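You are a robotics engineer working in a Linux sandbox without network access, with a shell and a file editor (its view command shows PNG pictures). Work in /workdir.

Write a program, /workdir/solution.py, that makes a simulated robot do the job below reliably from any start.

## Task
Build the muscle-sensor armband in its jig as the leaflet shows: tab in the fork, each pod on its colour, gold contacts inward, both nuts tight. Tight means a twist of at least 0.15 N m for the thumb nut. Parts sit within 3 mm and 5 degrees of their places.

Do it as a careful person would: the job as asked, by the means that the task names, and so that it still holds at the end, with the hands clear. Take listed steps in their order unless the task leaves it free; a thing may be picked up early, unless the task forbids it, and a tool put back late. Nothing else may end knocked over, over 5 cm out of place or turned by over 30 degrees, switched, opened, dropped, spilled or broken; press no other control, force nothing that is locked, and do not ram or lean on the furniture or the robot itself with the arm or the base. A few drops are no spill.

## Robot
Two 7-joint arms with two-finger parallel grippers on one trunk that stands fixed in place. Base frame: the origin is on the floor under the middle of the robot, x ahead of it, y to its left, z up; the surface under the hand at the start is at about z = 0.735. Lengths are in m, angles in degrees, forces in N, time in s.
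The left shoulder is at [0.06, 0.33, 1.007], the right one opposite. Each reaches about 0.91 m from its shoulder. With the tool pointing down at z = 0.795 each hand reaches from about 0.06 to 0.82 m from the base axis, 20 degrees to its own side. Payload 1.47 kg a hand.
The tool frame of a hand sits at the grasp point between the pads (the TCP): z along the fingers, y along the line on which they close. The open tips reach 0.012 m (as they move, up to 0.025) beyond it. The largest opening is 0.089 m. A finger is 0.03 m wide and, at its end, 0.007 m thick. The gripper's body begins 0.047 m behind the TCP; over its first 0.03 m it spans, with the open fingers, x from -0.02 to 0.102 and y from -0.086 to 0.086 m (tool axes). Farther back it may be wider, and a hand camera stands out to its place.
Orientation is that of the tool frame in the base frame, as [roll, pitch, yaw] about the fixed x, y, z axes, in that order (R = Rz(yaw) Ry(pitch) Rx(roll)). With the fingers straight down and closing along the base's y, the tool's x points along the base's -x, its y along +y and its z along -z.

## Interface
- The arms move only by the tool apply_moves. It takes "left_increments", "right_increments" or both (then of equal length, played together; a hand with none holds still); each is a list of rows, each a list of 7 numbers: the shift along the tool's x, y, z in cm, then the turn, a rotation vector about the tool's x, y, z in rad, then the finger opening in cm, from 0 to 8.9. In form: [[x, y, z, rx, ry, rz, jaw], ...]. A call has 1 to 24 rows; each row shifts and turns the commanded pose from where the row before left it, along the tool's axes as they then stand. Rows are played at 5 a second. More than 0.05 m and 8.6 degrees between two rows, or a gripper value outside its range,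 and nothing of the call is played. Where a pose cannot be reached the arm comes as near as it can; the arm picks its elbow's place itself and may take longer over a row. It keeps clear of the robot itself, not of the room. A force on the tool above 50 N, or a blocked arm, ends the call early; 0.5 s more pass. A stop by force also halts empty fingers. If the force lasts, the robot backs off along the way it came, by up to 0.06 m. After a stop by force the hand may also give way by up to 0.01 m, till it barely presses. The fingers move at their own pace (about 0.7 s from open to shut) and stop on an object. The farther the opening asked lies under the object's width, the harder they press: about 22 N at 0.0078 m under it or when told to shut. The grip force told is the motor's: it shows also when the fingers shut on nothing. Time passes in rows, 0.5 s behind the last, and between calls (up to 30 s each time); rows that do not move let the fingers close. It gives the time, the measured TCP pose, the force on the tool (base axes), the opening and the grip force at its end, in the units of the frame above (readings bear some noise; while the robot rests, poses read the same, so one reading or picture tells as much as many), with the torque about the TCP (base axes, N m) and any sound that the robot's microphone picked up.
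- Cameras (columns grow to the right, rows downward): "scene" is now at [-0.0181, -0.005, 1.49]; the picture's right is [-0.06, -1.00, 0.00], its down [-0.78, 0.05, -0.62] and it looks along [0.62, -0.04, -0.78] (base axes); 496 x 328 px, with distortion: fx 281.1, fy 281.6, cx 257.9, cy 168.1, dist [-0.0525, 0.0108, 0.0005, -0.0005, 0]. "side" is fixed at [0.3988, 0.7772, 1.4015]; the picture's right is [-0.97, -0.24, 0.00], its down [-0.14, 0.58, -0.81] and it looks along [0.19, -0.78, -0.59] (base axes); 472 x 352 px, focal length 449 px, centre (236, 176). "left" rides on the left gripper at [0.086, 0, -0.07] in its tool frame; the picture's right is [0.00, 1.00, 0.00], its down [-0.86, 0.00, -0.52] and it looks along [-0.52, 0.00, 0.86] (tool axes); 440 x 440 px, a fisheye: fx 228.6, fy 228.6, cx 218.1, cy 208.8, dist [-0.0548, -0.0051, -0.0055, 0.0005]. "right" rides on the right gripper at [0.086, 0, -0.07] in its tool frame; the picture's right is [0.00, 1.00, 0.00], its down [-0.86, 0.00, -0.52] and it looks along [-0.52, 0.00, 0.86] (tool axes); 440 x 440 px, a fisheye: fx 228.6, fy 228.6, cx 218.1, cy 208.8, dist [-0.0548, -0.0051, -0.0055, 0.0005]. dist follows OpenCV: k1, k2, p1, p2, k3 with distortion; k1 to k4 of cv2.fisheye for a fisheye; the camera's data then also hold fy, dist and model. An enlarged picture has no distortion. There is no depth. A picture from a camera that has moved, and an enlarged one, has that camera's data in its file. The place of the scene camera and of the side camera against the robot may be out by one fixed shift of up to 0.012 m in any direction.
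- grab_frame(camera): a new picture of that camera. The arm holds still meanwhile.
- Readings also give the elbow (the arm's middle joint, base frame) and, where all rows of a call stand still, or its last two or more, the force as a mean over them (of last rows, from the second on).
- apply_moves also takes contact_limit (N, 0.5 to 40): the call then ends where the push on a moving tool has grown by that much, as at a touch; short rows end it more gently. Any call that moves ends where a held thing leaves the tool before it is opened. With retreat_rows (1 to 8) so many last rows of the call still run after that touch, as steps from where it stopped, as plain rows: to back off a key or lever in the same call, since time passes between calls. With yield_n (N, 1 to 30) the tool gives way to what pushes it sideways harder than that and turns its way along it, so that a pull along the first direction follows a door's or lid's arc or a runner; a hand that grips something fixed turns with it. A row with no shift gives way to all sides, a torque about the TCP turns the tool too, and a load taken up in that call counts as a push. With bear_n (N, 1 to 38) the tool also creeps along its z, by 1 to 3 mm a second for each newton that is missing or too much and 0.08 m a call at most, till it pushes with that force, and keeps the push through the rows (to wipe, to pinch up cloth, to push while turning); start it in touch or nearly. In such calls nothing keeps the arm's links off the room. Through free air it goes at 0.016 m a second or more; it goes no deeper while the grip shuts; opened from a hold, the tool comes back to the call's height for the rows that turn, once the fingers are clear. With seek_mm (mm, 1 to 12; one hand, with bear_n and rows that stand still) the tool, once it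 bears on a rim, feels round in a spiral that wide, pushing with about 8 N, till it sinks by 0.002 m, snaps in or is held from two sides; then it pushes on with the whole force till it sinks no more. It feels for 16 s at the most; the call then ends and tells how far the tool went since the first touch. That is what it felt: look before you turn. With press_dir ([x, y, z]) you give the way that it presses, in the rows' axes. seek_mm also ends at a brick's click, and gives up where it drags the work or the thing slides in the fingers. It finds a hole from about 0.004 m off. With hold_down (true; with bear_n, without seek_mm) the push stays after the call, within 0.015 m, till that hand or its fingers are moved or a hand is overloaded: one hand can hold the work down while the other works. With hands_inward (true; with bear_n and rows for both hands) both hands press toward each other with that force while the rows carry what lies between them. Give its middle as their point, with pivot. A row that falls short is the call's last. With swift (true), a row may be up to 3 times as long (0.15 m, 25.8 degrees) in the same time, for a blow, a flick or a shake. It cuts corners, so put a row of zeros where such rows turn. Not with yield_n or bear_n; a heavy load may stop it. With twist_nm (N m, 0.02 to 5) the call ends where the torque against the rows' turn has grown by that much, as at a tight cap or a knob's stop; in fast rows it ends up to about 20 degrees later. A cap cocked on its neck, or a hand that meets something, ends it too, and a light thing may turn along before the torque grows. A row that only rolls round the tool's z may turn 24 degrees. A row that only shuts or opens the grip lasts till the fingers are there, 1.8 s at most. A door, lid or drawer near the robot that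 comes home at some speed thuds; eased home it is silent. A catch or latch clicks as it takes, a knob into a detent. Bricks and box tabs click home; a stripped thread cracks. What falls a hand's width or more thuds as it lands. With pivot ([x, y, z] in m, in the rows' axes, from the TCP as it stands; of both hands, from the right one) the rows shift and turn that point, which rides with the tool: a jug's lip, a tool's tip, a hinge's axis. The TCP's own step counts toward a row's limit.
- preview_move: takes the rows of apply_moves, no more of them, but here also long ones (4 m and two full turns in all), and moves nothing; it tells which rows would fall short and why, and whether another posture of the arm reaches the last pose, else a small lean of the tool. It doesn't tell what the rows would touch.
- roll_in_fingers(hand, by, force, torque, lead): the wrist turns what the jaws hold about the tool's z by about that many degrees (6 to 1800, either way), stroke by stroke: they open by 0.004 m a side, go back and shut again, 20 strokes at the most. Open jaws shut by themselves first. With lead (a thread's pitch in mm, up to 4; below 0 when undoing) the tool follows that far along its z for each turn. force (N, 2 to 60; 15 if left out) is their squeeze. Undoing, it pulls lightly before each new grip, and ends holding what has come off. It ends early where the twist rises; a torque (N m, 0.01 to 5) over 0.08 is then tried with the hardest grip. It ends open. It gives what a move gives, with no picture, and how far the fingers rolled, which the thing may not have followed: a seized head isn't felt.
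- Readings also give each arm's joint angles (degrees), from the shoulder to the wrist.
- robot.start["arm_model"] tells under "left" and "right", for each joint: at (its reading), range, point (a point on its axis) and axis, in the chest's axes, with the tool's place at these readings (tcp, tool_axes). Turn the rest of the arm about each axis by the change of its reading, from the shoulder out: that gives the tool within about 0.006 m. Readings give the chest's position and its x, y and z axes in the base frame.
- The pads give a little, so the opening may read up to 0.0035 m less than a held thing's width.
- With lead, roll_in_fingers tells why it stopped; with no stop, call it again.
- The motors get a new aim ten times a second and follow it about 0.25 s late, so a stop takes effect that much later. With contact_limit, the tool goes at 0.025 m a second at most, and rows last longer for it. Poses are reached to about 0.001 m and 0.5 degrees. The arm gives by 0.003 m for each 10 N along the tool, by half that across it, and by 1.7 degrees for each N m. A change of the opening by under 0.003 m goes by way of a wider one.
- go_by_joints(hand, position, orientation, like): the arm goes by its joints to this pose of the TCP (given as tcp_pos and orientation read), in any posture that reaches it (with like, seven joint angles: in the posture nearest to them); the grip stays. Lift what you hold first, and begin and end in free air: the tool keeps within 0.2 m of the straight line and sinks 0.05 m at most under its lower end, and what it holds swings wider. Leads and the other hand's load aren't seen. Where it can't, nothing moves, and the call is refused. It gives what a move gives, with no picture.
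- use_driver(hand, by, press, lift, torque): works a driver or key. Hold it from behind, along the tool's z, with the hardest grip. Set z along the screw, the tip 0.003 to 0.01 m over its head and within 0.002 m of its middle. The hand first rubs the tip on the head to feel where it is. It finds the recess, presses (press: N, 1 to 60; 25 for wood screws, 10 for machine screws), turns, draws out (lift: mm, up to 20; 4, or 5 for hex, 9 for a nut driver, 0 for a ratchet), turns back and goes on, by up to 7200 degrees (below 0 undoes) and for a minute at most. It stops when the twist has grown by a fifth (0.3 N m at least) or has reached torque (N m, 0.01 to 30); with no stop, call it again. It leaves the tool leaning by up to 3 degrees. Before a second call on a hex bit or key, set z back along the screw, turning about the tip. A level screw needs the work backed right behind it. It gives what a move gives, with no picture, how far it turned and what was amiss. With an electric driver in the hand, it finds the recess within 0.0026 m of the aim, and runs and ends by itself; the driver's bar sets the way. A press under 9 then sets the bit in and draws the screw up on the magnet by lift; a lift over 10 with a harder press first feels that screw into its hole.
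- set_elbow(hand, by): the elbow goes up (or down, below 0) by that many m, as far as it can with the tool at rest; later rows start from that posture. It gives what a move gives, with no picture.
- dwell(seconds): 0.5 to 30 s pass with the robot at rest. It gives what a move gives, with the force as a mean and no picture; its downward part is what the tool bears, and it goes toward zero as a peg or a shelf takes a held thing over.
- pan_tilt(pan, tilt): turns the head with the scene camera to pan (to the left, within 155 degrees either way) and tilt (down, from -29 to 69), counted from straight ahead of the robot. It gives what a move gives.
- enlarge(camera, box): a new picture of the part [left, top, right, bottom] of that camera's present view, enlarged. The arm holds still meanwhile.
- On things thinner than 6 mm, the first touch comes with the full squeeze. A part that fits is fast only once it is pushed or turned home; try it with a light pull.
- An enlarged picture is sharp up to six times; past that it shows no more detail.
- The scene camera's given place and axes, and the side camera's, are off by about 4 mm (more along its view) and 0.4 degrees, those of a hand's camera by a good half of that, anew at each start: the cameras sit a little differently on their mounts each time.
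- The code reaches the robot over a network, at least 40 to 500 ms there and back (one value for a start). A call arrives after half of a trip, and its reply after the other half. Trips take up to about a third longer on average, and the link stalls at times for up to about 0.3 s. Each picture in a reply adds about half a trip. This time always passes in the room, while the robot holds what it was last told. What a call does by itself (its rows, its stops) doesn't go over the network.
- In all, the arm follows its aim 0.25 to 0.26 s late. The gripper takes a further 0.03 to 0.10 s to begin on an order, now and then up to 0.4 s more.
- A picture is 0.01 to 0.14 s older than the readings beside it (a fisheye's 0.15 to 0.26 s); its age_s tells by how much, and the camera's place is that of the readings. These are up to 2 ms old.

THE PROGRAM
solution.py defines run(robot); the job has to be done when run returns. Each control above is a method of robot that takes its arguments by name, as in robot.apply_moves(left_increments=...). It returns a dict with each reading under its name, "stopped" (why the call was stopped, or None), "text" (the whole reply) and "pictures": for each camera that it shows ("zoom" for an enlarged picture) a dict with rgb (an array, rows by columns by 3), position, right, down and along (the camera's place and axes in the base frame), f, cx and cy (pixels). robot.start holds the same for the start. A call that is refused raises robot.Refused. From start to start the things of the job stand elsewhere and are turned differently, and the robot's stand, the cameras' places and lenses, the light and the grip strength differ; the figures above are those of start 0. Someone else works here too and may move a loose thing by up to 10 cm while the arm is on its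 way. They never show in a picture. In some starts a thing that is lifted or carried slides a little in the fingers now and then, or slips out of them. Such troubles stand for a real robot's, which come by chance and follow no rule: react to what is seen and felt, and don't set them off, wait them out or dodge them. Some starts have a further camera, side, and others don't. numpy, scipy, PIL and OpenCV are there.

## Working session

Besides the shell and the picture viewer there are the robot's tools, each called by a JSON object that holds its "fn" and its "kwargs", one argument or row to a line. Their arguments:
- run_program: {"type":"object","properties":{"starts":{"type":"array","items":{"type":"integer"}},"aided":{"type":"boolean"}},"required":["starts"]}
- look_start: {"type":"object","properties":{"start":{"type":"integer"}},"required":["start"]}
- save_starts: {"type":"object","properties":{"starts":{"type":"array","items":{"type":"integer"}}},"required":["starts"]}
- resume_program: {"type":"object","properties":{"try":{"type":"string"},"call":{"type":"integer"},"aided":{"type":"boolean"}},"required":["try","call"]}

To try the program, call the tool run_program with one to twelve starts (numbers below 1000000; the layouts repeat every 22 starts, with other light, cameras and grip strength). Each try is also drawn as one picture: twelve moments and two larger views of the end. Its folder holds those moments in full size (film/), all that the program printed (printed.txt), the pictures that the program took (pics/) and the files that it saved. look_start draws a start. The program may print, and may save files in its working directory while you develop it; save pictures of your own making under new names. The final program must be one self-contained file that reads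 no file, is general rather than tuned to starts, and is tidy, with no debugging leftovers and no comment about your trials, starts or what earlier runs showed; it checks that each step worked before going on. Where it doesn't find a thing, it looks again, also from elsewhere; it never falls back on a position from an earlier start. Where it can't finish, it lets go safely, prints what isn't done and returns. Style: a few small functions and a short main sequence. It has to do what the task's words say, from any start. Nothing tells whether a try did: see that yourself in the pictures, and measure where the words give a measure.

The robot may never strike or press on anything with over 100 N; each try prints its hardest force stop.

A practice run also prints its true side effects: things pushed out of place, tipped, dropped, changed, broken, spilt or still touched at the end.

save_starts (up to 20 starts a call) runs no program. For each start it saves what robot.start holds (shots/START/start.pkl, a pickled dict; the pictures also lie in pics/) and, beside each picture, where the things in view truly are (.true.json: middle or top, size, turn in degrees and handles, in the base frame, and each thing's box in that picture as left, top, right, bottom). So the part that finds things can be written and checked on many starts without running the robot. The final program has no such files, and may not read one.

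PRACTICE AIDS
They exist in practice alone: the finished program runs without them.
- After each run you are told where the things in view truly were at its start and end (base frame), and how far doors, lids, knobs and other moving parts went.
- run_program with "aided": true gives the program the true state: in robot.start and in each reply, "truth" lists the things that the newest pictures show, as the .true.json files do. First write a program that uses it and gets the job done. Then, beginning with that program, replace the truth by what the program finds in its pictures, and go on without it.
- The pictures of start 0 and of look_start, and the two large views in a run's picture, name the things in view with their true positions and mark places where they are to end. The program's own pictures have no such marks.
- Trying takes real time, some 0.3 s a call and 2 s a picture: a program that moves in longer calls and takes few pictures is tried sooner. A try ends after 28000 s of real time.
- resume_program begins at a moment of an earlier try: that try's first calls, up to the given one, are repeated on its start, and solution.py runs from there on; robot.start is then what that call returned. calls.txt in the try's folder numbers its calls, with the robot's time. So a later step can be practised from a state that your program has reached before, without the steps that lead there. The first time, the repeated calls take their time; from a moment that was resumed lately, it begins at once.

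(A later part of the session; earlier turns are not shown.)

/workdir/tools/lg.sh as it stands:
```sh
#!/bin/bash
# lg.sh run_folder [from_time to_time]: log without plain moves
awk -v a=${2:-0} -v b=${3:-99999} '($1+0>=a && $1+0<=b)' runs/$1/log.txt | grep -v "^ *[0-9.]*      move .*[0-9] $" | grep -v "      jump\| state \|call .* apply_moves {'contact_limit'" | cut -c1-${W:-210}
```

```bash
cd /workdir; pkill -f "while true"; sort -k2 -n v/mem.txt | tail -2; tail -1 v/mem.txt; for s in 0 2 3 4 5 6 7 8; do echo "== $s"; grep "survey" runs/017_start$s/log.txt | tail -1; grep -n "TROUBLE\|CLEAR\|SEEK\|flipped\|END\|not seated" runs/017_start$s/log.txt | cut -c1-120; done
```

```text
02:39:13 1986 17 5.30
02:37:12 2189 17 2.23
03:38:26 371 1 0.68
== 0
1546.8 survey o071 real 14 total 2696 cpu 457 rss 428
36: 107.7 SEEK green pod 0.7173096373513285 (697.4 246.4 734.9|yaw -174.0 tilt 0.0) []
42: 151.1 SEEK purple pod 0.7688951233770875 (606.6 -9.7 742.9|yaw -60.6 tilt 0.0) []
49: 170.3 SEEK blue pod 0.7470937626488473 (483.2 5.1 734.9|yaw -53.6 tilt 0.0) []
79: 244.6 RESULT purple pod not seated (450.4 81.4 734.9|yaw -45.2 tilt 0.2)
106: 314.8 RESULT yellow pod not seated (414.7 -34.2 734.7|yaw 135.0 tilt 0.3)
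202: 577.7 TROUBLE the orange pod is no longer there
203: 577.7 CLEAR the orange pod is no longer there
209: 612.4 SEEK orange pod 0 None [array([ 0.6, -0.2,  0.8])]
509:1541.2 TROUBLE the second nut is not in the fingers
510:1541.2 CLEAR the second nut is not in the fingers
615:1845.3 CLEAR None
618:1856.1 END real 3202
== 2
1535.2 survey o080 real 10 total 2837 cpu 488 rss 431
37: 109.5 SEEK pod ring 0.7940166943345768 (600.4 458.2 735.0|yaw -36.9 tilt 0.0) []
43: 154.2 SEEK green pod 0.6664322903371428 (626.5 175.6 743.0|yaw -99.7 tilt 0.0) []
49: 177.9 SEEK yellow pod 0.7798601604991928 (822.2 -43.3 735.0|yaw 139.4 tilt 0.0) []
56: 198.1 SEEK red pod 0.727838467705977 (626.9 321.6 735.0|yaw -27.8 tilt 0.0) []
63: 218.2 SEEK white pod 0.6841504450902006 (762.7 545.0 735.0|yaw -139.2 tilt 0.0) []
69: 237.8 SEEK purple pod 0.6705211846444875 (888.7 475.9 735.0|yaw -29.6 tilt 0.0) []
75: 251.7 SEEK blue pod 0.6970232613411964 (476.4 -23.7 735.0|yaw 178.5 tilt 0.0) []
106: 334.3 RESULT green pod not seated (487.4 253.9 735.0|yaw -89.6 tilt 0.2)
133: 400.7 RESULT black pod not seated (557.4 30.3 734.7|yaw 45.4 tilt 0.4)
360: 987.6 RESULT purple pod not seated (490.3 255.1 735.3|yaw 0.1 tilt 0.3)
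474:1266.9 RESULT first nut not seated (498.6 101.5 735.7|yaw 73.6 tilt 0.6)
527:1527.7 TROUBLE the second nut is not in the fingers
528:1527.7 CLEAR the second nut is not in the fingers
583:1761.6 CLEAR None
586:1771.7 END real 3225
== 3
1733.3 survey o083 real 13 total 3146 cpu 651 rss 429
37: 109.9 SEEK green pod 0.7722542359807321 (566.7 484.6 735.0|yaw 40.3 tilt 0.0) []
43: 155.2 SEEK yellow pod 0.6625217383704062 (732.4 68.9 743.0|yaw 15.9 tilt 0.0) []
49: 175.9 SEEK red pod 0.6339376911889028 (775.0 125.3 735.0|yaw -100.3 tilt 0.0) []
55: 190.7 SEEK white pod 0.520449608515246 (574.3 91.9 744.0|yaw 7.1 tilt 90.0) []
59: 204.9    flipped white 0.27 56 -> 0.28 58
76: 356.9 SEEK purple pod 0.7461044598152975 (497.7 300.2 735.0|yaw -150.5 tilt 0.0) []
105: 433.5 RESULT yellow pod not seated (487.2 126.2 735.3|yaw 179.5 tilt 0.2)
123: 487.9 TROUBLE the pod ring is not in the fingers
124: 487.9 CLEAR the pod ring is not in the fingers
131: 498.0 SEEK pod ring 0.5413819446269575 (656.6 127.0 743.0|yaw -71.1 tilt 0.0) [array([0.7, 0.1, 0.9])]
276: 905.9 RESULT red pod not seated (486.8 126.4 735.2|yaw -90.1 tilt 0.0)
517:1650.4 RESULT second nut not seated (499.4 50.2 734.7|yaw 90.9 tilt 0.1)
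546:1727.0 RESULT second nut not seated (500.3 110.3 735.2|yaw -105.4 tilt 0.3)
592:1959.3 CLEAR None
595:1969.8 END real 3498
== 4
1640.3 survey o088 real 13 total 3014 cpu 556 rss 428
37: 101.0 SEEK green pod 0.7655185046032907 (704.4 494.4 735.0|yaw 34.9 tilt 0.0) []
43: 143.5 SEEK black pod 0.699773564866021 (607.2 -353.7 735.0|yaw 144.3 tilt 0.0) []
50: 162.7 SEEK white pod 0.653358703173168 (693.3 103.2 743.0|yaw -52.7 tilt 0.0) []
57: 181.1 SEEK blue pod 0.6967446049157342 (474.0 -255.1 735.0|yaw -135.7 tilt 0.0) []
87: 251.2 RESULT yellow pod not seated (489.8 50.4 734.6|yaw 45.0 tilt 0.2)
113: 312.9    flipped white 0.52 70 -> 0.57 78
114: 312.9    flipped white 0.82 110 -> 0.88 113
118: 337.1 RESULT white pod not seated (494.9 -35.4 744.5|yaw -44.5 tilt 89.5)
194: 522.0 TROUBLE the left arm was stopped on its way
195: 522.0 CLEAR the left arm was stopped on its way
202: 527.6 SEEK yellow pod 0.777353935532824 (518.4 41.4 742.5|yaw 113.7 tilt 90.0) [array([0.7, 0.1, 0.9])]
233: 613.8 RESULT yellow pod not seated (488.2 114.5 734.9|yaw -45.1 tilt 0.5)
327: 816.5 RESULT red pod not seated (490.4 51.1 734.8|yaw 44.9 tilt 0.3)
412: 996.4 TROUBLE the white pod is not in the fingers
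413: 996.4 CLEAR the white pod is not in the fingers
450:1073.0 RESULT white pod not seated (489.6 52.6 735.1|yaw 44.7 tilt 0.2)
614:1415.6 RESULT first nut not seated (498.1 50.4 735.3|yaw 136.1 tilt 0.1)
709:1858.1 CLEAR None
712:1868.5 END real 3399
== 5
1546.7 survey o084 real 11 total 2859 cpu 526 rss 430
37: 104.0 SEEK green pod 0.7472265506573776 (813.3 383.5 735.0|yaw -5.0 tilt 0.0) []
43: 146.2 SEEK orange pod 0.5391047998217562 (442.2 -269.0 735.0|yaw -133.3 tilt 0.0) []
50: 165.1 SEEK red pod 0.7699910957171454 (560.1 151.4 743.0|yaw 3.0 tilt 0.0) []
57: 183.9 SEEK black pod 0.6239549400085043 (732.1 55.5 750.5|yaw 102.4 tilt 90.0) []
63: 197.4 SEEK white pod 0.7300088225232308 (744.7 203.8 735.0|yaw -11.7 tilt 0.0) []
69: 210.0 SEEK purple pod 0.6438936648052445 (576.2 -13.1 735.0|yaw -145.6 tilt 0.0) []
76: 229.4 SEEK blue pod 0.7394003709620303 (701.0 153.6 743.0|yaw -38.2 tilt 0.0) []
107: 306.7 RESULT blue pod not seated (484.5 10.9 735.3|yaw -45.3 tilt 0.0)
123: 348.6 TROUBLE the black pod is not in the fingers
124: 348.6 CLEAR the black pod is not in the fingers
132: 356.3 SEEK black pod 0.6535937474487533 (699.2 49.8 750.5|yaw 107.4 tilt 90.0) [array([0.7, 0. , 0.8])]
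162: 454.9 RESULT black pod not seated (505.1 167.5 741.8|yaw 90.1 tilt 89.3)
345: 889.3 RESULT black pod not seated (498.7 -71.5 735.1|yaw 44.6 tilt 0.6)
547:1525.6 TROUBLE the second nut does not get to its place
548:1525.6 CLEAR the second nut does not get to its place
597:1751.2 CLEAR None
600:1761.0 END real 3195
== 6
1556.5 survey o084 real 13 total 2779 cpu 475 rss 427
38: 106.5 SEEK green pod 0.6791128164757879 (829.6 333.3 735.2|yaw 21.2 tilt 0.0) []
44: 148.1 SEEK white pod 0.6724041481135599 (727.9 151.3 743.2|yaw -49.2 tilt 0.0) []
50: 160.7 SEEK purple pod 0.7425042758178981 (821.8 455.8 735.2|yaw 6.6 tilt 0.0) []
79: 227.9 RESULT red pod not seated (485.5 49.9 734.4|yaw 134.2 tilt 0.2)
107: 293.4 RESULT blue pod not seated (497.3 -31.1 734.5|yaw 45.3 tilt 0.1)
137: 374.3 RESULT white pod not seated (491.2 134.3 743.8|yaw -45.1 tilt 89.6)
214: 560.3 TROUBLE the left arm was stopped on its way
215: 560.3 CLEAR the left arm was stopped on its way
278: 717.9 RESULT orange pod not seated (507.8 188.2 743.8|yaw 44.4 tilt 89.9)
309: 791.4 RESULT orange pod not seated (421.2 1.1 735.1|yaw -134.8 tilt 0.0)
436:1076.3 RESULT white pod not seated (495.2 41.2 735.0|yaw 45.1 tilt 0.1)
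645:1788.2 CLEAR None
648:1798.2 END real 3167
== 7
1686.3 survey o083 real 14 total 3204 cpu 719 rss 428
37: 104.2 SEEK green pod 0.783445983339753 (707.3 -17.7 742.9|yaw 8.2 tilt 0.0) []
43: 146.8 SEEK black pod 0.7142528306173977 (593.8 -26.3 742.9|yaw -170.7 tilt 0.0) []
49: 160.0 SEEK white pod 0.5988062445838351 (566.7 25.3 755.9|yaw -79.4 tilt 90.0) []
53: 173.0    flipped white 0.42 51 -> 0.43 55
60: 245.8    flipped white 0.39 55 -> 0.41 60
80: 410.0 SEEK purple pod 0.6529133131622921 (766.6 40.0 734.9|yaw -106.8 tilt 0.0) []
87: 430.0 SEEK blue pod 0.7303677654108128 (429.4 -177.3 734.9|yaw -6.6 tilt 0.0) []
119: 519.2 RESULT black pod not seated (487.6 -1.9 735.1|yaw -179.8 tilt 0.4)
146: 582.1 RESULT yellow pod not seated (485.3 73.4 734.7|yaw 179.9 tilt 0.3)
174: 646.5 RESULT white pod not seated (442.3 145.7 734.8|yaw -0.3 tilt 0.2)
202: 712.5 RESULT green pod not seated (409.1 26.2 734.8|yaw 0.2 tilt 0.2)
436:1275.7 RESULT purple pod not seated (486.2 -3.0 734.7|yaw -89.8 tilt 0.1)
591:1913.1 CLEAR None
594:1924.8 END real 3557
== 8
1703.7 survey o083 real 12 total 3071 cpu 564 rss 431
37: 111.8 SEEK orange pod 0.6643160232878462 (651.4 -20.9 735.0|yaw -10.4 tilt 0.0) []
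43: 156.5 SEEK white pod 0.4899096301620105 (569.8 61.7 744.0|yaw 179.1 tilt 90.0) []
48: 176.8    flipped white 0.23 36 -> 0.25 43
56: 243.5 SEEK blue pod 0.6108024787245248 (473.5 -140.5 735.0|yaw -157.4 tilt 0.0) []
86: 322.2 RESULT green pod not seated (487.1 50.9 734.7|yaw 45.4 tilt 0.2)
113: 392.4 RESULT white pod not seated (499.5 -29.3 735.3|yaw -44.4 tilt 0.2)
142: 464.6 RESULT black pod not seated (485.4 133.8 734.9|yaw 134.7 tilt 0.5)
170: 542.5 RESULT yellow pod not seated (461.2 213.4 734.3|yaw 134.9 tilt 0.5)
509:1382.0 RESULT first nut not seated (496.9 50.0 735.4|yaw 1.5 tilt 0.2)
581:1697.5 RESULT second nut not seated (497.8 49.9 734.8|yaw 44.1 tilt 0.3)
659:1968.4 CLEAR None
662:1980.1 END real 3509
```

View /workdir/runs/017_start5/film.png

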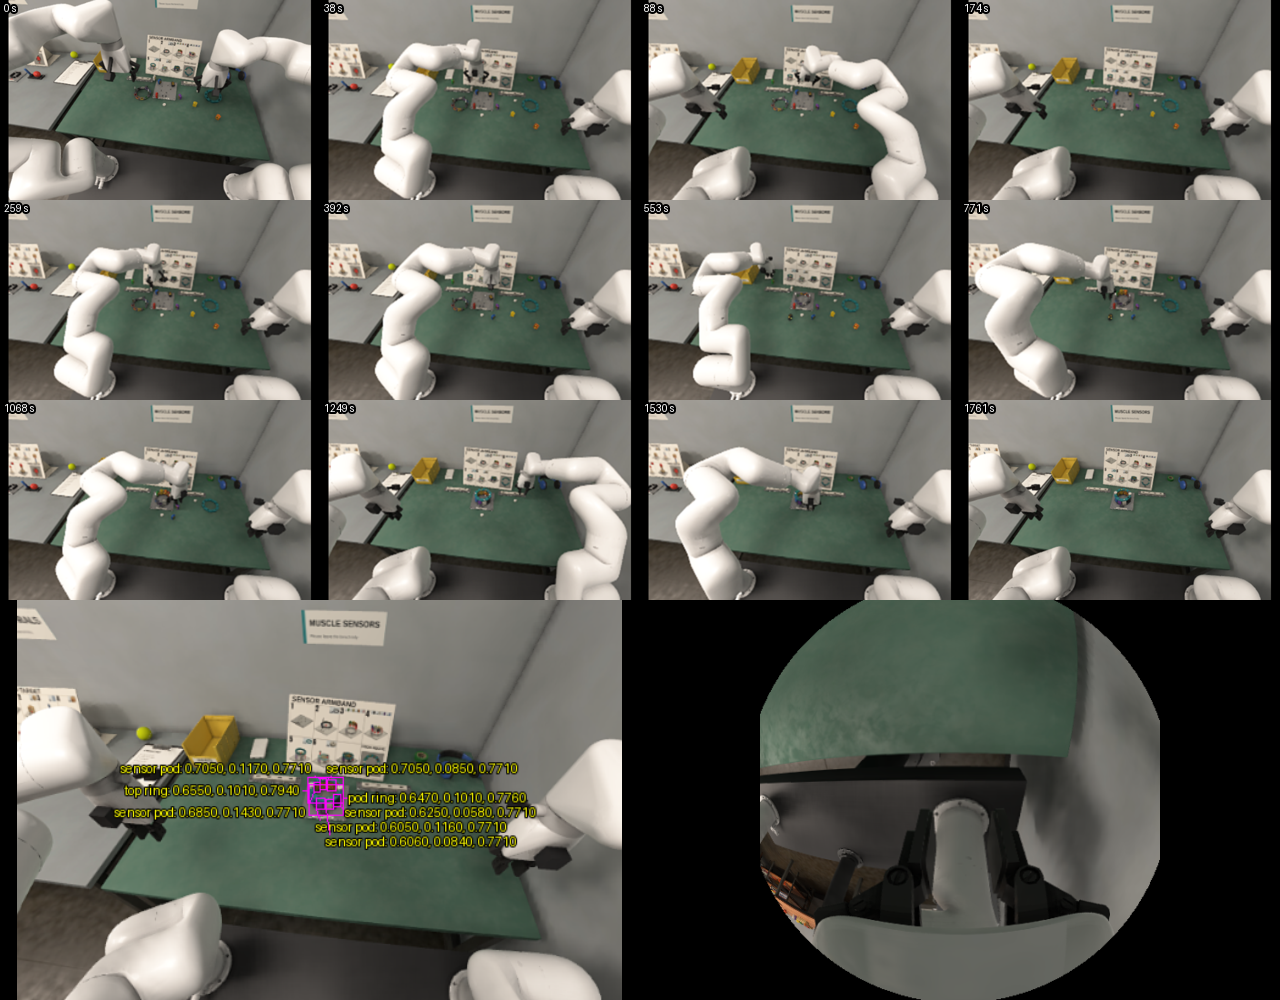

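```bash
cd /workdir && W=230 tools/lg.sh 017_start0 570 680 | grep -v " plan "; echo; sed -n 495,560p runs/017_start0/log.txt | cut -c1-220
```

```text
 577.7   inspect orange pod False o035 g0.54 m56 g0.54 m56 g0.53 m54 g0.54 m56 (585.3 -197.5 734.7|yaw 100.7 tilt 0.4) d[-0.4 -0.4 -0.2] r[-0.3 -0.2  0. ] truth-mid [0.9 0.4 0.3] tilt 0 yaw -79.0 real 71
 577.7 TROUBLE the orange pod is no longer there
 577.7 CLEAR the orange pod is no longer there
 612.4 survey o036 real 36 total 1277 cpu 248 rss 428
 612.4   found orange pod 0.00 None
 612.4 SEEK orange pod 0 None [array([ 0.6, -0.2,  0.8])]

1503.8 state 585
1511.0      jump 586 right (270.0 -330.0 1020.0|yaw 0.0 tilt 0.0) d[ 0.2 -0.3 -0.1] r[ 0.1 -0.1  0. ] elbow [-0.1524, -0.3319, 1.2142] True
1511.0 survey o069 real 13 total 2648 cpu 444 rss 428
1511.0   plan second nut ('right', '(0.0 0.0 29.0|yaw 150.0 tilt 0.0)', 0.0218, '(517.0 -354.2 763.9|yaw 0.7 tilt 0.0)') real 3.1
1511.0 TRANSFER second nut seat (517.0 -354.2 734.9|yaw -149.3 tilt 0.0)
1520.8      jump 593 right (517.0 -354.2 846.9|yaw 0.7 tilt 0.0) d[-0.3  0.  -0.5] r[ 0.2  0.  -0.1] elbow [0.1507, -0.3333, 1.2927] True
1522.2      move 594 right 1 {'step': 0.02} (516.9 -314.4 847.2|yaw 0.6 tilt 0.1) d[ 0.3 -0.2  0.3] r[ 0.1  0.  -0.1] F [0.4, 0.1, -0.8] gap 32.5 0.1 ey -0.33 q3 -0 q7 1 
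1526.1      move 597 right 1 {'step': 0.02} (516.9 -394.9 847.8|yaw 0.6 tilt 0.2) d[-0.6 -0.7  0.9] r[ 0.2  0.  -0.1] F [0.0, -0.5, 0.6] gap 32.5 0.1 ey -0.34 q3 -5 q7 -10 
1527.9   inspect second nut True o070 g0.82 m59 (516.8 -354.8 734.9|yaw -147.9 tilt 0.4) d[-0.2 -0.6  0. ] r[-0.3 -0.3  1.4] truth-mid [0.2 0.8 0.1] tilt 0 yaw 28.0 real 11
1527.9   plan second nut ('right', '(0.0 0.0 29.0|yaw 150.0 tilt 0.0)', 0.0218, '(516.7 -354.7 763.9|yaw 2.1 tilt 0.4)') real 3.3
1535.0      jump 600 right (516.4 -354.3 847.1|yaw 2.1 tilt 0.4) d[ 0.  -0.3  0.2] r[0.1 0.3 0.1] elbow [0.1504, -0.3336, 1.2908] True
1536.6      move 601 right 1 {'step': 0.01} (516.8 -354.5 813.6|yaw 2.2 tilt 0.1) d[ 0.3 -0.1 -0.3] r[0.2 0.3 0.1] F [0.2, 0.0, -0.7] gap 32.5 0.0 ey -0.34 q3 -2 q7 -6 
1540.0      move 602 right 1 {'step': 0.004, 'contact_limit': 5} (516.7 -354.8 764.7|yaw 2.2 tilt 0.1) d[ 0.  -0.1  0.8] r[0.2 0.3 0.1] F [0.3, -0.7, -0.4] gap 32.5 0.1 ey -0.34 q3 -2 q7 -6 
1541.2      move 603 right 1 {} (516.4 -354.8 764.7|yaw 2.2 tilt 0.5) d[-0.3 -0.1  0.8] r[ 0.2 -0.2  0.1] F [0.0, -1.1, -0.1] gap 0.0 16.9 ey -0.34 q3 -2 q7 -6 
1541.2 TROUBLE the second nut is not in the fingers
1541.2 CLEAR the second nut is not in the fingers
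1542.4      move 604 right 1 {} (516.4 -354.8 764.7|yaw 2.2 tilt 0.5) d[-0.3 -0.1  0.8] r[ 0.2 -0.2  0.1] F [0.4, 0.2, -0.8] gap 4.1 0.0 ey -0.34 q3 -2 q7 -6 
1544.5      move 605 right 2 {'step': 0.015} (515.1 -354.3 848.2|yaw 2.2 tilt 0.2) d[-1.3  0.   1.2] r[0.2 0.1 0.1] F [0.3, -0.1, 0.0] gap 4.1 0.0 ey -0.33 q3 -2 q7 -5 
1546.8      jump 606 right (270.0 -330.0 1020.0|yaw 0.0 tilt 0.0) d[-0.5  0.2  0.1] r[-0.2 -0.1 -0. ] elbow [-0.1537, -0.3306, 1.2158] True
1546.8 state 606
1546.8 survey o071 real 14 total 2696 cpu 457 rss 428
1546.8   found second nut 0.86 (552.4 -399.0 734.9|yaw 90.1 tilt 0.0)
1546.8   plan second nut ('right', '(0.0 0.0 29.0|yaw -90.0 tilt 0.0)', 0.0218, '(552.4 -399.0 763.9|yaw 0.1 tilt 0.0)') real 3.2
1546.8 TRANSFER second nut seat (552.4 -399.0 734.9|yaw 90.1 tilt 0.0)
1559.9      jump 613 right (552.4 -399.0 846.9|yaw 0.1 tilt 0.0) d[ 0.1 -0.2  0.3] r[-0.1 -0.  -0.1] elbow [0.1841, -0.3437, 1.2758] True
1561.1      move 614 right 1 {'step': 0.02} (551.3 -359.6 846.2|yaw 0.0 tilt 0.2) d[-1.  -0.6 -0.7] r[-0.2 -0.  -0.1] F [0.3, -0.8, -0.2] gap 32.7 0.1 ey -0.34 q3 -1 q7 -3 
1565.0      move 617 right 1 {'step': 0.02} (551.9 -439.0 847.9|yaw 0.2 tilt 0.0) d[-0.5 -0.   1. ] r[-0.  -0.   0.1] F [-0.4, 0.3, 0.5] gap 32.7 0.1 ey -0.36 q3 -4 q7 -14 
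1566.8   inspect second nut True o072 g0.79 m57 (552.2 -399.7 734.9|yaw 89.6 tilt 1.0) d[-0.2 -0.7  0. ] r[-1.  -0.1 -0.5] truth-mid [-0.2  0.5  0.1] tilt 0 yaw 30.0 real 11
1566.8   plan second nut ('right', '(0.0 0.0 29.0|yaw -90.0 tilt 0.0)', 0.0218, '(552.1 -399.2 763.9|yaw -0.4 tilt 1.0)') real 3.2
1574.2      jump 620 right (552.1 -398.0 847.2|yaw -0.4 tilt 1.0) d[-0.5  0.2  0.4] r[ 0.1 -0.  -0.2] elbow [0.1783, -0.3424, 1.2781] True
1575.9      move 621 right 1 {'step': 0.01} (551.9 -397.5 814.9|yaw -0.6 tilt 0.8) d[-0.2  0.8  1. ] r[ 0.2  0.1 -0.2] F [0.7, -0.5, 0.6] gap 32.7 0.1 ey -0.34 q3 -2 q7 -7 
1579.3      move 622 right 1 {'step': 0.004, 'contact_limit': 5} (551.9 -399.1 763.7|yaw -0.6 tilt 0.8) d[-0.2  0.1 -0.2] r[ 0.2 -0.  -0.2] F [0.5, 0.0, -0.1] gap 32.7 0.1 ey -0.35 q3 -0 q7 -6 
1580.7      move 623 right 1 {} (551.7 -398.9 763.5|yaw -0.6 tilt 0.8) d[-0.4  0.3 -0.4] r[ 0.2 -0.  -0.2] F [0.2, 0.0, 0.6] gap 21.2 22.3 ey -0.35 q3 -0 q7 -6 
1582.9      move 624 right 2 {'step': 0.015} (551.9 -397.5 850.3|yaw -0.6 tilt 0.8) d[-0.2  1.7 -0.8] r[ 0.2 -0.  -0.2] F [0.5, -0.8, 0.2] gap 21.2 21.8 ey -0.35 q3 -0 q7 -6 
1586.4      jump 625 right (656.1 52.7 850.9|yaw -0.3 tilt 0.1) d[ 0.6 -0.9 -0. ] r[-0.1 -0.3 -0. ] elbow [0.2964, -0.1786, 1.1091] True
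1588.2   measure second nut o073 g0.60 m33 (656.9 51.2 822.3|yaw 89.7 tilt 0.2) in tool d[ 0.3  0.6 -0.2] r[ 0.1 -0.4  0. ] truth-mid [0.1 0.9 0.7] tilt 1 yaw 31.0
1591.5      move 628 right 1 {} (656.2 53.1 850.0|yaw -0.3 tilt 0.3) d[ 0.4  0.4 -0.7] r[ 0.   0.1 -0.1] F [-0.5, -0.5, 0.2] gap 21.2 22.3 ey -0.18 q3 0 q7 33 
1593.2      move 629 right 2 {'step': 0.004, 'contact_limit': 4} (656.1 52.8 841.2|yaw -0.3 tilt 0.3) d[0.3 0.1 0.4] r[ 0.   0.1 -0.1] F [0.4, 0.5, 0.1] gap 21.2 21.5 ey -0.18 q3 0 q7 33 
1596.1    call 630 apply_moves {'contact_limit': 4} stopped: stopped in row 11 (right hand): the force on the tool changed by as much as was asked; the commanded pose now lies on the row's line, as far along as the tool 
1596.1      move 630 right 2 {'step': 0.001, 'contact_limit': 4} (656.6 52.9 836.5|yaw -0.3 tilt 0.5) d[ 0.8  0.2 10.7] r[ 0.1 -0.1 -0.1] F [-0.3, 0.5, 0.6] gap 21.2 21.9 ey -0.18 q3 0 q7 33 STOP
1596.1   lower: sunk 4.3 left 8.7 d[0.8 0.2 8.7] r[ 0.1 -0.1 -0.1]
1597.5      move 631 right 2 {'step': 0.004, 'contact_limit': 4} (654.7 51.3 841.0|yaw -0.3 tilt 0.5) d[-0.1 -1.1  0.2] r[ 0.1 -0.1 -0.1] F [0.2, 0.3, 0.3] gap 21.2 21.7 ey -0.18 q3 0 q7 33 
1600.6    call 632 apply_moves {'contact_limit': 4} stopped: stopped in row 11 (right hand): the force on the tool changed by as much as was asked; the commanded pose now lies on the row's line, as far along as the tool 
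1600.6      move 632 right 2 {'step': 0.001, 'contact_limit': 4} (654.2 53.2 835.4|yaw -0.3 tilt 0.4) d[-0.6  0.8  9.6] r[ 0.1 -0.  -0.1] F [-0.5, -0.4, 0.4] gap 21.2 22.4 ey -0.18 q3 0 q7 33 STOP
1600.6   lower: sunk 5.4 left 7.6 d[-0.6  0.8  7.6] r[ 0.1 -0.  -0.1]
1602.0      move 633 right 2 {'step': 0.004, 'contact_limit': 4} (655.6 52.1 842.3|yaw -0.3 tilt 0.5) d[-0.2  0.7  1.5] r[ 0.1 -0.1 -0.1] F [-0.1, -1.0, -0.7] gap 21.2 21.9 ey -0.18 q3 0 q7 33 
1605.2    call 634 apply_moves {'contact_limit': 4} stopped: stopped in row 11 (right hand): the force on the tool changed by as much as was asked; the commanded pose now lies on the row's line, as far along as the tool 
1605.2      move 634 right 2 {'step': 0.001, 'contact_limit': 4} (656.0 51.9 836.5|yaw -0.3 tilt 0.5) d[ 0.2  0.5 10.7] r[ 0.1 -0.1 -0.1] F [-1.3, -1.3, 0.3] gap 21.2 22.1 ey -0.18 q3 0 q7 33 STOP
1605.2   lower: sunk 4.3 left 8.7 d[0.2 0.5 8.7] r[ 0.1 -0.1 -0.1]
1606.6      move 635 right 2 {'step': 0.004, 'contact_limit': 4} (656.4 54.7 841.2|yaw -0.3 tilt 0.5) d[0.3 0.3 0.4] r[ 0.1 -0.1 -0.1] F [0.5, -0.5, -0.6] gap 21.2 21.5 ey -0.18 q3 0 q7 33 
1609.5    call 636 apply_moves {'contact_limit': 4} stopped: stopped in row 10 (right hand): the force on the tool changed by as much as was asked; the commanded pose now lies on the row's line, as far along as the tool 
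1609.5      move 636 right 2 {'step': 0.001, 'contact_limit': 4} (656.5 54.0 836.4|yaw -0.3 tilt 0.5) d[ 0.4 -0.4 10.6] r[ 0.1 -0.1 -0.1] F [-1.0, -0.5, 0.1] gap 21.2 22.1 ey -0.18 q3 0 q7 33 STOP
1609.5   lower: sunk 4.4 left 8.6 d[ 0.4 -0.4  8.6] r[ 0.1 -0.1 -0.1]
1611.0      move 637 right 2 {'step': 0.004, 'contact_limit': 4} (654.8 51.1 839.6|yaw -0.3 tilt 0.4) d[-0.3  0.2 -1.2] r[ 0.  -0.  -0.1] F [-0.3, -0.8, 0.3] gap 21.2 22.3 ey -0.18 q3 0 q7 33 
1614.2    call 638 apply_moves {'contact_limit': 4} stopped: stopped in row 12 (right hand): the force on the tool changed by as much as was asked; the commanded pose now lies on the row's line, as far along as the tool 
1614.2      move 638 right 2 {'step': 0.001, 'contact_limit': 4} (655.5 51.3 836.2|yaw -0.3 tilt 0.5) d[ 0.4  0.4 10.4] r[ 0.1 -0.1 -0.1] F [-1.1, 0.9, 0.2] gap 21.2 21.7 ey -0.18 q3 0 q7 33 STOP
1614.2   lower: sunk 4.6 left 8.4 d[0.4 0.4 8.4] r[ 0.1 -0.1 -0.1]
1615.7      move 639 right 2 {'step': 0.004, 'contact_limit': 4} (658.1 52.0 841.1|yaw -0.3 tilt 0.5) d[0.  0.1 0.3] r[ 0.1 -0.1 -0.1] F [0.2, -0.3, -0.1] gap 21.2 21.9 ey -0.18 q3 0 q7 33 
1618.7    call 640 apply_moves {'contact_limit': 4} stopped: stopped in row 11 (right hand): the force on the tool changed by as much as was asked; the commanded pose now lies on the row's line, as far along as the tool 
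1618.7      move 640 right 2 {'step': 0.001, 'contact_limit': 4} (658.1 52.1 836.6|yaw -0.3 tilt 0.5) d[ 0.   0.2 10.8] r[ 0.1 -0.1 -0.1] F [0.4, -0.5, 0.5] gap 21.2 21.6 ey -0.18 q3 0 q7 33 STOP
1618.7   lower: sunk 4.2 left 8.8 d[0.  0.2 8.8] r[ 0.1 -0.1 -0.1]
1620.3      move 641 right 2 {'step': 0.004, 'contact_limit': 4} (655.2 55.2 840.6|yaw -0.3 tilt 0.5) d[ 0.4  0.5 -0.2] r[ 0.1 -0.1 -0.1] F [0.3, 0.3, -0.4] gap 21.2 21.9 ey -0.18 q3 0 q7 33 
1623.3    call 642 apply_moves {'contact_limit': 4} stopped: stopped in row 11 (right hand): the force on the tool changed by as much as was asked; the commanded pose now lies on the row's line, as far along as the tool 
1623.3      move 642 right 2 {'step': 0.001, 'contact_limit': 4} (654.9 54.0 836.1|yaw -0.3 tilt 0.4) d[ 0.1 -0.7 10.3] r[ 0.  -0.  -0.1] F [-0.6, -0.6, -0.4] gap 21.2 21.7 ey -0.18 q3 0 q7 33 STOP
1623.3   lower: sunk 4.7 left 8.3 d[ 0.1 -0.7  8.3] r[ 0.  -0.  -0.1]
1624.7      move 643 right 2 {'step': 0.015} (654.1 53.9 851.6|yaw -0.3 tilt 0.5) d[-0.7 -0.8  0.5] r[ 0.1 -0.1 -0.1] F [0.3, 0.0, -0.5] gap 21.2 21.9 ey -0.18 q3 0 q7 33 
```

```bash
cd /workdir && sed -n 515,560p runs/017_start2/log.txt | cut -c1-220; echo; sed -n 112,160p runs/017_start3/log.txt | cut -c1-220
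```

```text
1494.4   plan second nut ('left', '(0.0 0.0 29.0|yaw 90.0 tilt 0.0)', 0.0218, '(474.9 -82.7 764.0|yaw 14.8 tilt 0.0)') real 4.3
1494.4 TRANSFER second nut seat (474.9 -82.7 735.0|yaw -75.2 tilt 0.0)
1504.7      jump 614 left (376.5 173.0 930.0|yaw 7.7 tilt 0.0) d[-0.  -0.4  0.1] r[0.2 0.1 0. ] elbow [0.016, 0.3538, 1.2988] True
1506.7      jump 615 left (474.9 -82.7 847.0|yaw 14.8 tilt 0.0) d[ 0.5 -0.2 -0.2] r[ 0.   0.2 -0.2] elbow [0.1954, 0.1977, 1.2375] True
1507.9      move 616 left 1 {'step': 0.02} (464.8 -43.9 846.2|yaw 14.6 tilt 0.1) d[ 0.2  0.1 -0.8] r[-0.1  0.1 -0.2] F [0.6, -0.3, -0.5] gap 32.4 0.0 ey 0.22 q3 0 q7 57 
1511.8      move 619 left 1 {'step': 0.02} (484.6 -121.6 846.4|yaw 14.6 tilt 0.2) d[-0.5 -0.3 -0.6] r[ 0.   0.2 -0.2] F [1.1, 0.2, 0.3] gap 32.4 0.1 ey 0.18 q3 1 q7 62 
1513.7   inspect second nut True o079 g0.82 m62 (473.1 -82.1 734.2|yaw 150.5 tilt 0.2) d[-1.8  0.6 -0.8] r[   0.2   -0.2 -134.3] truth-mid [0.9 0.1 0.8] tilt 0 yaw 157.0 real 10
1513.7   plan second nut ('left', '(0.0 0.0 29.0|yaw -150.0 tilt 0.0)', 0.0218, '(473.0 -82.0 763.2|yaw 0.5 tilt 0.2)') real 3.6
1521.5      jump 622 left (472.8 -82.0 847.1|yaw 0.5 tilt 0.2) d[ 0.2 -0.1  0. ] r[ 0.1 -0.2  0. ] elbow [0.1943, 0.2004, 1.2396] True
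1523.1      move 623 left 1 {'step': 0.01} (472.5 -82.0 812.9|yaw 0.6 tilt 0.4) d[-0.3 -0.  -0.3] r[ 0.1 -0.2  0.1] F [-0.2, -0.1, -0.3] gap 32.4 0.0 ey 0.19 q3 1 q7 46 
1526.5      move 624 left 1 {'step': 0.004, 'contact_limit': 5} (472.5 -82.0 763.6|yaw 0.6 tilt 0.4) d[-0.5  0.   0.4] r[ 0.1 -0.2  0.1] F [0.9, -0.5, 0.4] gap 31.7 0.0 ey 0.18 q3 1 q7 46 
1527.7      move 625 left 1 {} (472.5 -82.0 763.7|yaw 0.6 tilt 0.4) d[-0.5  0.   0.5] r[ 0.1 -0.2  0.1] F [-0.6, 0.3, 0.8] gap 0.3 21.0 ey 0.18 q3 1 q7 46 
1527.7 TROUBLE the second nut is not in the fingers
1527.7 CLEAR the second nut is not in the fingers
1528.9      move 626 left 1 {} (472.5 -81.9 763.7|yaw 0.6 tilt 0.4) d[-0.5  0.1  0.5] r[ 0.1 -0.2  0.1] F [1.0, 0.1, -0.5] gap 5.9 0.0 ey 0.18 q3 1 q7 46 
1530.9      move 627 left 2 {'step': 0.015} (473.3 -81.8 847.2|yaw 0.6 tilt 0.4) d[0.5 0.2 0.1] r[ 0.1 -0.2  0.1] F [0.1, 0.4, 0.8] gap 5.9 0.1 ey 0.20 q3 1 q7 46 
1533.2      jump 628 left (367.3 194.7 937.0|yaw 0.2 tilt 0.1) d[ 0.5  0.3 -0.2] r[-0.1 -0.1 -0.1] elbow [-0.0073, 0.3581, 1.2957] True
1535.2      jump 629 left (270.0 450.0 1020.0|yaw 0.0 tilt 0.0) d[ 0.3 -0.2 -0.9] r[-0.2 -0.2  0.1] elbow [-0.1017, 0.239, 1.2387] True
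1535.2 state 629
1535.2 survey o080 real 10 total 2837 cpu 488 rss 431
1535.2   found second nut 0.91 (486.6 -143.1 735.0|yaw 105.1 tilt 0.0)
1535.2   plan second nut ('left', '(0.0 0.0 29.0|yaw -90.0 tilt 0.0)', 0.0218, '(486.6 -143.1 764.0|yaw 15.1 tilt 0.0)') real 3.8
1535.2 TRANSFER second nut seat (486.6 -143.1 735.0|yaw 105.1 tilt 0.0)
1547.1      jump 636 left (378.3 153.5 933.5|yaw 7.6 tilt 0.0) d[ 0.2 -0.4  0.3] r[0.1 0.1 0. ] elbow [0.0226, 0.3472, 1.3031] True
1550.0      jump 637 left (486.6 -143.1 847.0|yaw 15.1 tilt 0.0) d[-0.2  0.5  0. ] r[-0.1 -0.  -0.1] elbow [0.2131, 0.1642, 1.1983] True
1552.0      move 638 left 1 {'step': 0.02} (477.1 -104.3 846.6|yaw 15.0 tilt 0.1) d[ 0.9  0.2 -0.4] r[-0.   0.1 -0.1] F [-0.8, -0.4, 0.0] gap 32.9 0.1 ey 0.19 q3 1 q7 62 
1555.9      move 641 left 1 {'step': 0.02} (497.2 -181.7 847.0|yaw 15.0 tilt 0.1) d[0.2 0.  0. ] r[ 0.1  0.1 -0.1] F [0.7, 0.2, 0.1] gap 32.9 0.1 ey 0.14 q3 2 q7 65 
1557.7   inspect second nut True o081 g0.85 m64 (485.2 -142.3 735.3|yaw -29.6 tilt 0.5) d[-1.4  0.8  0.3] r[   0.4   -0.5 -134.7] truth-mid [ 0.8  0.3 -0.3] tilt 0 yaw 157.0 real 12
1557.7   plan second nut ('left', '(0.0 0.0 29.0|yaw 30.0 tilt 0.0)', 0.0218, '(485.0 -142.2 764.3|yaw 0.4 tilt 0.5)') real 3.6
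1565.4      jump 644 left (484.4 -141.9 847.2|yaw 0.4 tilt 0.5) d[-0.2 -0.4 -0.1] r[-0.2 -0.   0.1] elbow [0.2079, 0.1642, 1.2022] True
1567.0      move 645 left 1 {'step': 0.01} (484.7 -142.7 814.2|yaw 0.6 tilt 0.6) d[ 0.1 -0.8 -0.1] r[-0.2  0.1  0.2] F [-0.4, -0.7, -0.7] gap 32.9 0.1 ey 0.16 q3 1 q7 49 
1570.4      move 646 left 1 {'step': 0.004, 'contact_limit': 5} (484.5 -142.9 765.1|yaw 0.6 tilt 0.6) d[-0.5 -0.7  0.8] r[-0.2 -0.   0.2] F [0.5, -0.6, -0.4] gap 32.9 0.1 ey 0.15 q3 1 q7 49 
1571.6      move 647 left 1 {} (484.5 -142.8 765.2|yaw 0.6 tilt 0.6) d[-0.5 -0.6  0.9] r[-0.2 -0.   0.2] F [-0.2, 0.5, -0.6] gap 22.0 27.7 ey 0.15 q3 1 q7 49 
1573.8      move 648 left 2 {'step': 0.015} (485.7 -141.9 852.2|yaw 0.6 tilt 0.6) d[0.7 0.3 1.1] r[-0.2 -0.   0.2] F [0.3, -0.5, -0.8] gap 22.0 28.0 ey 0.17 q3 1 q7 49 
1576.5      jump 649 left (654.6 253.2 851.0|yaw 0.2 tilt 0.2) d[ 0.5 -1.2  0.1] r[-0.  -0.1 -0. ] elbow [0.2546, 0.304, 1.229] True
1578.4   measure second nut o082 g0.55 m31 (655.1 251.8 820.0|yaw -29.8 tilt 0.8) in tool d[-0.1  0.2  2.1] r[ 0. -1. -0.] truth-mid [0.8 0.2 1. ] tilt 0 yaw 157.0
1581.6      move 652 left 1 {} (654.3 253.3 853.9|yaw 0.2 tilt 1.1) d[0.1 0.1 0.4] r[ 0.1 -0.1 -0. ] F [0.0, 0.1, -0.4] gap 22.0 28.2 ey 0.30 q3 -0 q7 8 
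1583.3      move 653 left 2 {'step': 0.004, 'contact_limit': 4} (654.1 253.1 843.9|yaw 0.2 tilt 1.2) d[-0.1 -0.1  0.5] r[ 0.1 -0.2 -0. ] F [0.2, -0.6, -0.5] gap 22.0 28.4 ey 0.30 q3 -0 q7 8 
1586.3    call 654 apply_moves {'contact_limit': 4} stopped: stopped in row 11 (left hand): the force on the tool changed by as much as was asked; the commanded pose now lies on the row's line, as far along as the tool g
1586.3      move 654 left 2 {'step': 0.001, 'contact_limit': 4} (653.8 252.9 837.8|yaw 0.2 tilt 1.1) d[-0.4 -0.3  9.4] r[ 0.1 -0.1 -0. ] F [-0.6, -0.1, 1.2] gap 22.0 28.1 ey 0.30 q3 -0 q7 8 STOP
1586.3   lower: sunk 5.6 left 7.4 d[-0.4 -0.3  7.4] r[ 0.1 -0.1 -0. ]
1587.8      move 655 left 2 {'step': 0.004, 'contact_limit': 4} (655.4 254.3 843.1|yaw 0.2 tilt 1.1) d[ 0.5  0.3 -0.3] r[ 0.1 -0.1 -0. ] F [-0.3, -0.6, -0.4] gap 22.0 28.2 ey 0.31 q3 -0 q7 8 
1590.8    call 656 apply_moves {'contact_limit': 4} stopped: stopped in row 11 (left hand): the force on the tool changed by as much as was asked; the commanded pose now lies on the row's line, as far along as the tool g
1590.8      move 656 left 2 {'step': 0.001, 'contact_limit': 4} (654.9 253.9 838.4|yaw 0.2 tilt 1.1) d[-0.  -0.1 10. ] r[ 0.1 -0.1 -0. ] F [0.0, 0.3, 0.6] gap 22.0 27.6 ey 0.31 q3 -0 q7 8 STOP
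1590.8   lower: sunk 5.0 left 8.0 d[-0.  -0.1  8. ] r[ 0.1 -0.1 -0. ]
1592.3      move 657 left 2 {'step': 0.004, 'contact_limit': 4} (654.7 251.4 843.1|yaw 0.2 tilt 1.1) d[-0.2 -0.3 -0.3] r[ 0.1 -0.1 -0. ] F [0.2, -0.1, -0.9] gap 22.0 28.5 ey 0.30 q3 -0 q7 8 

 456.0      move 157 left 1 {'step': 0.02} (553.2 381.6 846.0|yaw 18.0 tilt 0.1) d[ 0.7 -0.7 -1. ] r[-0.1  0.1 -0.1] F [-0.3, 0.7, -1.4] gap 28.8 0.0 ey 0.34 q3 -1 q7 12 
 460.1      move 160 left 1 {'step': 0.02} (577.4 305.4 845.7|yaw 18.0 tilt 0.1) d[ 0.1 -0.8 -1.3] r[-0.   0.1 -0.1] F [-0.2, 0.9, -0.6] gap 28.8 0.1 ey 0.32 q3 2 q7 21 
 461.9   inspect pod ring True o023 g0.78 m799 (609.5 303.5 734.6|yaw 0.0 tilt 0.1) d[-0.4  0.4 -0.4] r[ 0.   0.1 -0.1] truth-mid [-0.6 -8.5  0.6] tilt 0 yaw 0.0 real 38
 461.9   plan pod ring ('left', '(-16.4 50.4 27.5|yaw 18.0 tilt 0.0)', 0.0185, '(593.2 353.9 762.2|yaw 18.0 tilt 0.1)') real 1.4
 475.0      jump 163 left (593.3 353.9 847.0|yaw 18.0 tilt 0.1) d[ 0.2  0.5 -0.1] r[-0.2 -0.  -0. ] elbow [0.2102, 0.3409, 1.2631] True
 476.7      move 164 left 1 {'step': 0.01} (594.3 354.5 811.6|yaw 18.0 tilt 0.1) d[ 1.   0.6 -0.6] r[-0.2 -0.  -0. ] F [0.8, -0.3, 0.7] gap 28.8 0.0 ey 0.34 q3 0 q7 15 
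 480.1      move 165 left 1 {'step': 0.004, 'contact_limit': 5} (591.0 352.9 761.9|yaw 18.0 tilt 0.1) d[-2.2 -1.  -0.3] r[-0.2 -0.  -0. ] F [-1.0, 0.4, -0.8] gap 28.8 0.0 ey 0.34 q3 0 q7 16 
 481.4      move 166 left 1 {} (591.2 352.9 762.3|yaw 18.0 tilt 0.1) d[-2.  -1.   0.1] r[-0.2 -0.  -0. ] F [-1.1, 1.1, 0.9] gap 18.7 27.8 ey 0.34 q3 0 q7 16 
 483.6      move 167 left 2 {'step': 0.015} (592.0 353.1 850.2|yaw 18.0 tilt 0.1) d[-1.2 -0.8  0.5] r[ 0.  0. -0.] F [0.4, -0.4, -1.1] gap 18.7 28.2 ey 0.34 q3 0 q7 16 
 486.1      jump 168 left (706.0 117.6 849.5|yaw -71.9 tilt 0.0) d[ 0.8 -0.4 -0.4] r[-0.1  0.2 -0.1] elbow [0.3066, 0.2507, 1.1531] True
 487.9   measure pod ring o024 g0.19 m-324 (669.5 85.8 816.8|yaw -91.8 tilt 25.7) in tool d[18.3 -7.9  5.1] r[-0.2 25.6  0.2] truth-mid [-22.3  29.6 -64.3] tilt 6 yaw -75.0
 487.9 TROUBLE the pod ring is not in the fingers
 487.9 CLEAR the pod ring is not in the fingers
 492.8      move 171 left 1 {} (706.7 117.3 849.3|yaw -71.9 tilt 0.1) d[ 0.7 -0.3 -0.2] r[-0.1  0.1  0. ] F [0.4, -0.7, -1.1] gap 6.0 0.1 ey 0.25 q3 1 q7 -54 
 495.1      move 172 left 2 {'step': 0.015} (707.2 117.1 919.2|yaw -71.9 tilt 0.2) d[ 1.2 -0.5 -0.3] r[-0.2  0.2  0. ] F [0.4, 0.1, 0.4] gap 6.0 0.1 ey 0.25 q3 1 q7 -54 
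 498.0      jump 173 left (270.0 450.0 1020.0|yaw 0.0 tilt 0.0) d[ 0.1 -0.9 -0.3] r[ 0.3 -0.2  0. ] elbow [-0.1019, 0.2369, 1.2412] True
 498.0 state 173
 498.0 survey o025 real 115 total 1361 cpu 362 rss 429
 498.0   found pod ring 0.54 (656.6 127.0 743.0|yaw -71.1 tilt 0.0)
 498.0 SEEK pod ring 0.5413819446269575 (656.6 127.0 743.0|yaw -71.1 tilt 0.0) [array([0.7, 0.1, 0.9])]
 534.6      jump 180 left (607.0 126.2 927.6|yaw 180.0 tilt 0.0) d[ 0.  -0.2 -0.2] r[-0.2  0.  -0.3] elbow [0.2175, 0.2735, 1.2555] True
 536.2      move 181 left 1 {'step': 0.02} (625.3 86.7 927.9|yaw 179.8 tilt 0.2) d[-0.5  0.5  0.3] r[-0.2  0.  -0.2] F [-1.3, -0.6, 0.3] gap 6.0 0.1 ey 0.25 q3 2 q7 -157 
 540.5      move 184 left 1 {'step': 0.02} (626.4 165.3 927.5|yaw 179.8 tilt 0.3) d[ 0.6 -0.9 -0.1] r[-0.3 -0.1 -0.2] F [-0.2, -0.8, 0.3] gap 6.0 0.0 ey 0.28 q3 1 q7 -164 
 542.3   inspect pod ring True o026 g0.67 m572 (650.3 128.5 749.5|yaw -74.7 tilt 5.7) d[-6.3  1.5  6.5] r[-5.6  1.  -3.7] truth-mid [-7.9 -2.7 -0. ] tilt 6 yaw -75.0 real 25
 542.3   sought 1.00 (650.3 128.5 749.5|yaw -74.7 tilt 5.7)
 542.3   plan pod ring ('left', '(42.9 31.2 27.5|yaw -54.0 tilt 0.0)', 0.0185, '(692.1 98.0 779.2|yaw -129.0 tilt 5.7)') real 1.0
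 542.3 TRANSFER pod ring seat (650.3 128.5 749.5|yaw -74.7 tilt 5.7)
 556.2      jump 187 left (693.5 104.9 849.0|yaw -129.0 tilt 5.7) d[0.2 0.4 0.1] r[-0.1 -0.  -0. ] elbow [0.3013, 0.2551, 1.1682] True
 557.9      move 188 left 1 {'step': 0.02} (740.4 105.1 848.4|yaw -129.0 tilt 5.7) d[-1.3  1.4 -0.6] r[-0.  0. -0.] F [-0.6, 0.0, -0.1] gap 28.9 0.1 ey 0.25 q3 2 q7 -113 
 562.0      move 191 left 1 {'step': 0.02} (681.1 153.6 848.3|yaw -129.0 tilt 5.8) d[-0.1  0.5 -0.7] r[-0.1 -0.  -0. ] F [-0.4, -0.3, 0.9] gap 28.9 0.0 ey 0.28 q3 2 q7 -117 
 563.9   inspect pod ring True o027 g0.67 m706 (650.1 128.2 749.5|yaw -74.8 tilt 5.8) d[-0.2 -0.3  0. ] r[-0.1  0.1 -0.1] truth-mid [-7.8 -2.4 -0.1] tilt 6 yaw -75.0 real 24
 563.9   plan pod ring ('left', '(42.9 31.2 27.5|yaw -54.0 tilt 0.0)', 0.0185, '(692.0 97.8 779.3|yaw -129.0 tilt 5.8)') real 1.3
 574.4      jump 194 left (693.5 104.7 849.0|yaw -129.0 tilt 5.8) d[0.4 0.5 0.1] r[ 0.2 -0.1  0. ] elbow [0.3012, 0.2583, 1.168] True
 575.9      move 195 left 1 {'step': 0.01} (693.0 102.3 828.6|yaw -129.1 tilt 5.7) d[-0.1 -0.4 -0.4] r[ 0.1 -0.1 -0.1] F [0.2, -0.8, -0.3] gap 28.9 0.0 ey 0.26 q3 3 q7 -113 
 579.3      move 196 left 1 {'step': 0.004, 'contact_limit': 5} (692.0 97.8 780.5|yaw -129.0 tilt 5.7) d[0.  0.  1.2] r[ 0.1 -0.1  0. ] F [-1.0, -0.4, 0.7] gap 28.9 0.1 ey 0.25 q3 3 q7 -112 
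 580.6      move 197 left 1 {} (692.1 97.8 780.6|yaw -129.1 tilt 5.8) d[0.1 0.  1.3] r[ 0.  -0.1 -0.1] F [0.2, 0.2, -0.6] gap 18.9 27.2 ey 0.25 q3 3 q7 -112 
 583.0      move 198 left 2 {'step': 0.015} (692.8 97.5 862.3|yaw -129.0 tilt 5.9) d[ 0.8 -0.3  1.8] r[-0.1  0.2  0. ] F [0.9, -0.6, -0.7] gap 18.9 27.4 ey 0.25 q3 2 q7 -112 
 585.0      jump 199 left (686.9 58.3 849.5|yaw -143.9 tilt 0.0) d[0.2 0.8 0.2] r[0.  0.1 0.1] elbow [0.3016, 0.2334, 1.1507] True
 586.9   measure pod ring o028 g0.69 m576 (656.4 102.8 820.8|yaw -90.5 tilt 0.3) in tool d[-1.2  0.2  1.5] r[-0.2 -0.1  0.7] truth-mid [-8.6 -0.6 -0.6] tilt 0 yaw -90.0
 592.0      move 202 left 1 {} (686.5 57.6 851.3|yaw -143.4 tilt 0.1) d[-0.  -0.4 -0.5] r[ 0.2  0.1 -0.2] F [-0.5, 0.1, -1.0] gap 18.9 28.2 ey 0.23 q3 3 q7 -119 
 596.5      move 203 left 2 {'step': 0.004, 'contact_limit': 4} (686.1 57.1 785.3|yaw -143.3 tilt 0.0) d[-0.4 -0.9 -0.9] r[ 0.2  0.1 -0.1] F [0.7, 0.5, -1.7] gap 18.9 28.3 ey 0.23 q3 3 q7 -118 
 600.8      move 204 left 2 {'step': 0.001, 'contact_limit': 4} (687.0 58.1 772.4|yaw -143.3 tilt 0.1) d[0.5 0.1 2.2] r[ 0.3 -0.  -0.1] F [-0.7, -2.5, 1.3] gap 18.9 28.2 ey 0.22 q3 1 q7 -119 
 600.8   lower: sunk 13.8 left 0.2 d[0.5 0.1 0.2] r[ 0.3 -0.  -0.1]
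 600.8   pushed: left 0.2
 602.0      move 205 left 1 {} (686.7 58.6 770.9|yaw -143.2 tilt 0.4) d[0.2 0.6 0.7] r[-0.2 -0.1  0. ] F [0.5, 0.6, 0.0] gap 23.5 0.0 ey 0.22 q3 1 q7 -120 
 604.1      move 206 left 2 {'step': 0.015} (686.7 57.9 845.8|yaw -143.3 tilt 0.4) d[ 0.2 -0.4 -1.3] r[-0.2 -0.1 -0.1] F [-0.3, 0.1, -0.6] gap 23.5 0.1 ey 0.23 q3 2 q7 -119 
 605.3      move 207 left 1 {'step': 0.02} (718.3 50.5 847.0|yaw -143.2 tilt 0.5) d[ 0.1 -0.6 -0.2] r[-0.2 -0.2  0. ] F [1.1, 0.2, 0.7] gap 23.5 0.1 ey 0.22 q3 2 q7 -120 
 609.4      move 210 left 1 {'step': 0.02} (686.9 108.3 846.6|yaw -143.2 tilt 0.5) d[ 0.3 -0.  -0.5] r[-0.2 -0.2  0. ] F [1.4, -0.8, -0.2] gap 23.5 0.0 ey 0.25 q3 2 q7 -123 
 611.2   inspect pod ring True o029 g0.64 m679 (656.1 101.5 743.1|yaw -89.8 tilt 0.2) d[0.5 0.3 0.1] r[ 0.1 -0.1  0.1] truth-mid [-9.  -0.4  0.1] tilt 0 yaw -90.0 real 23
```

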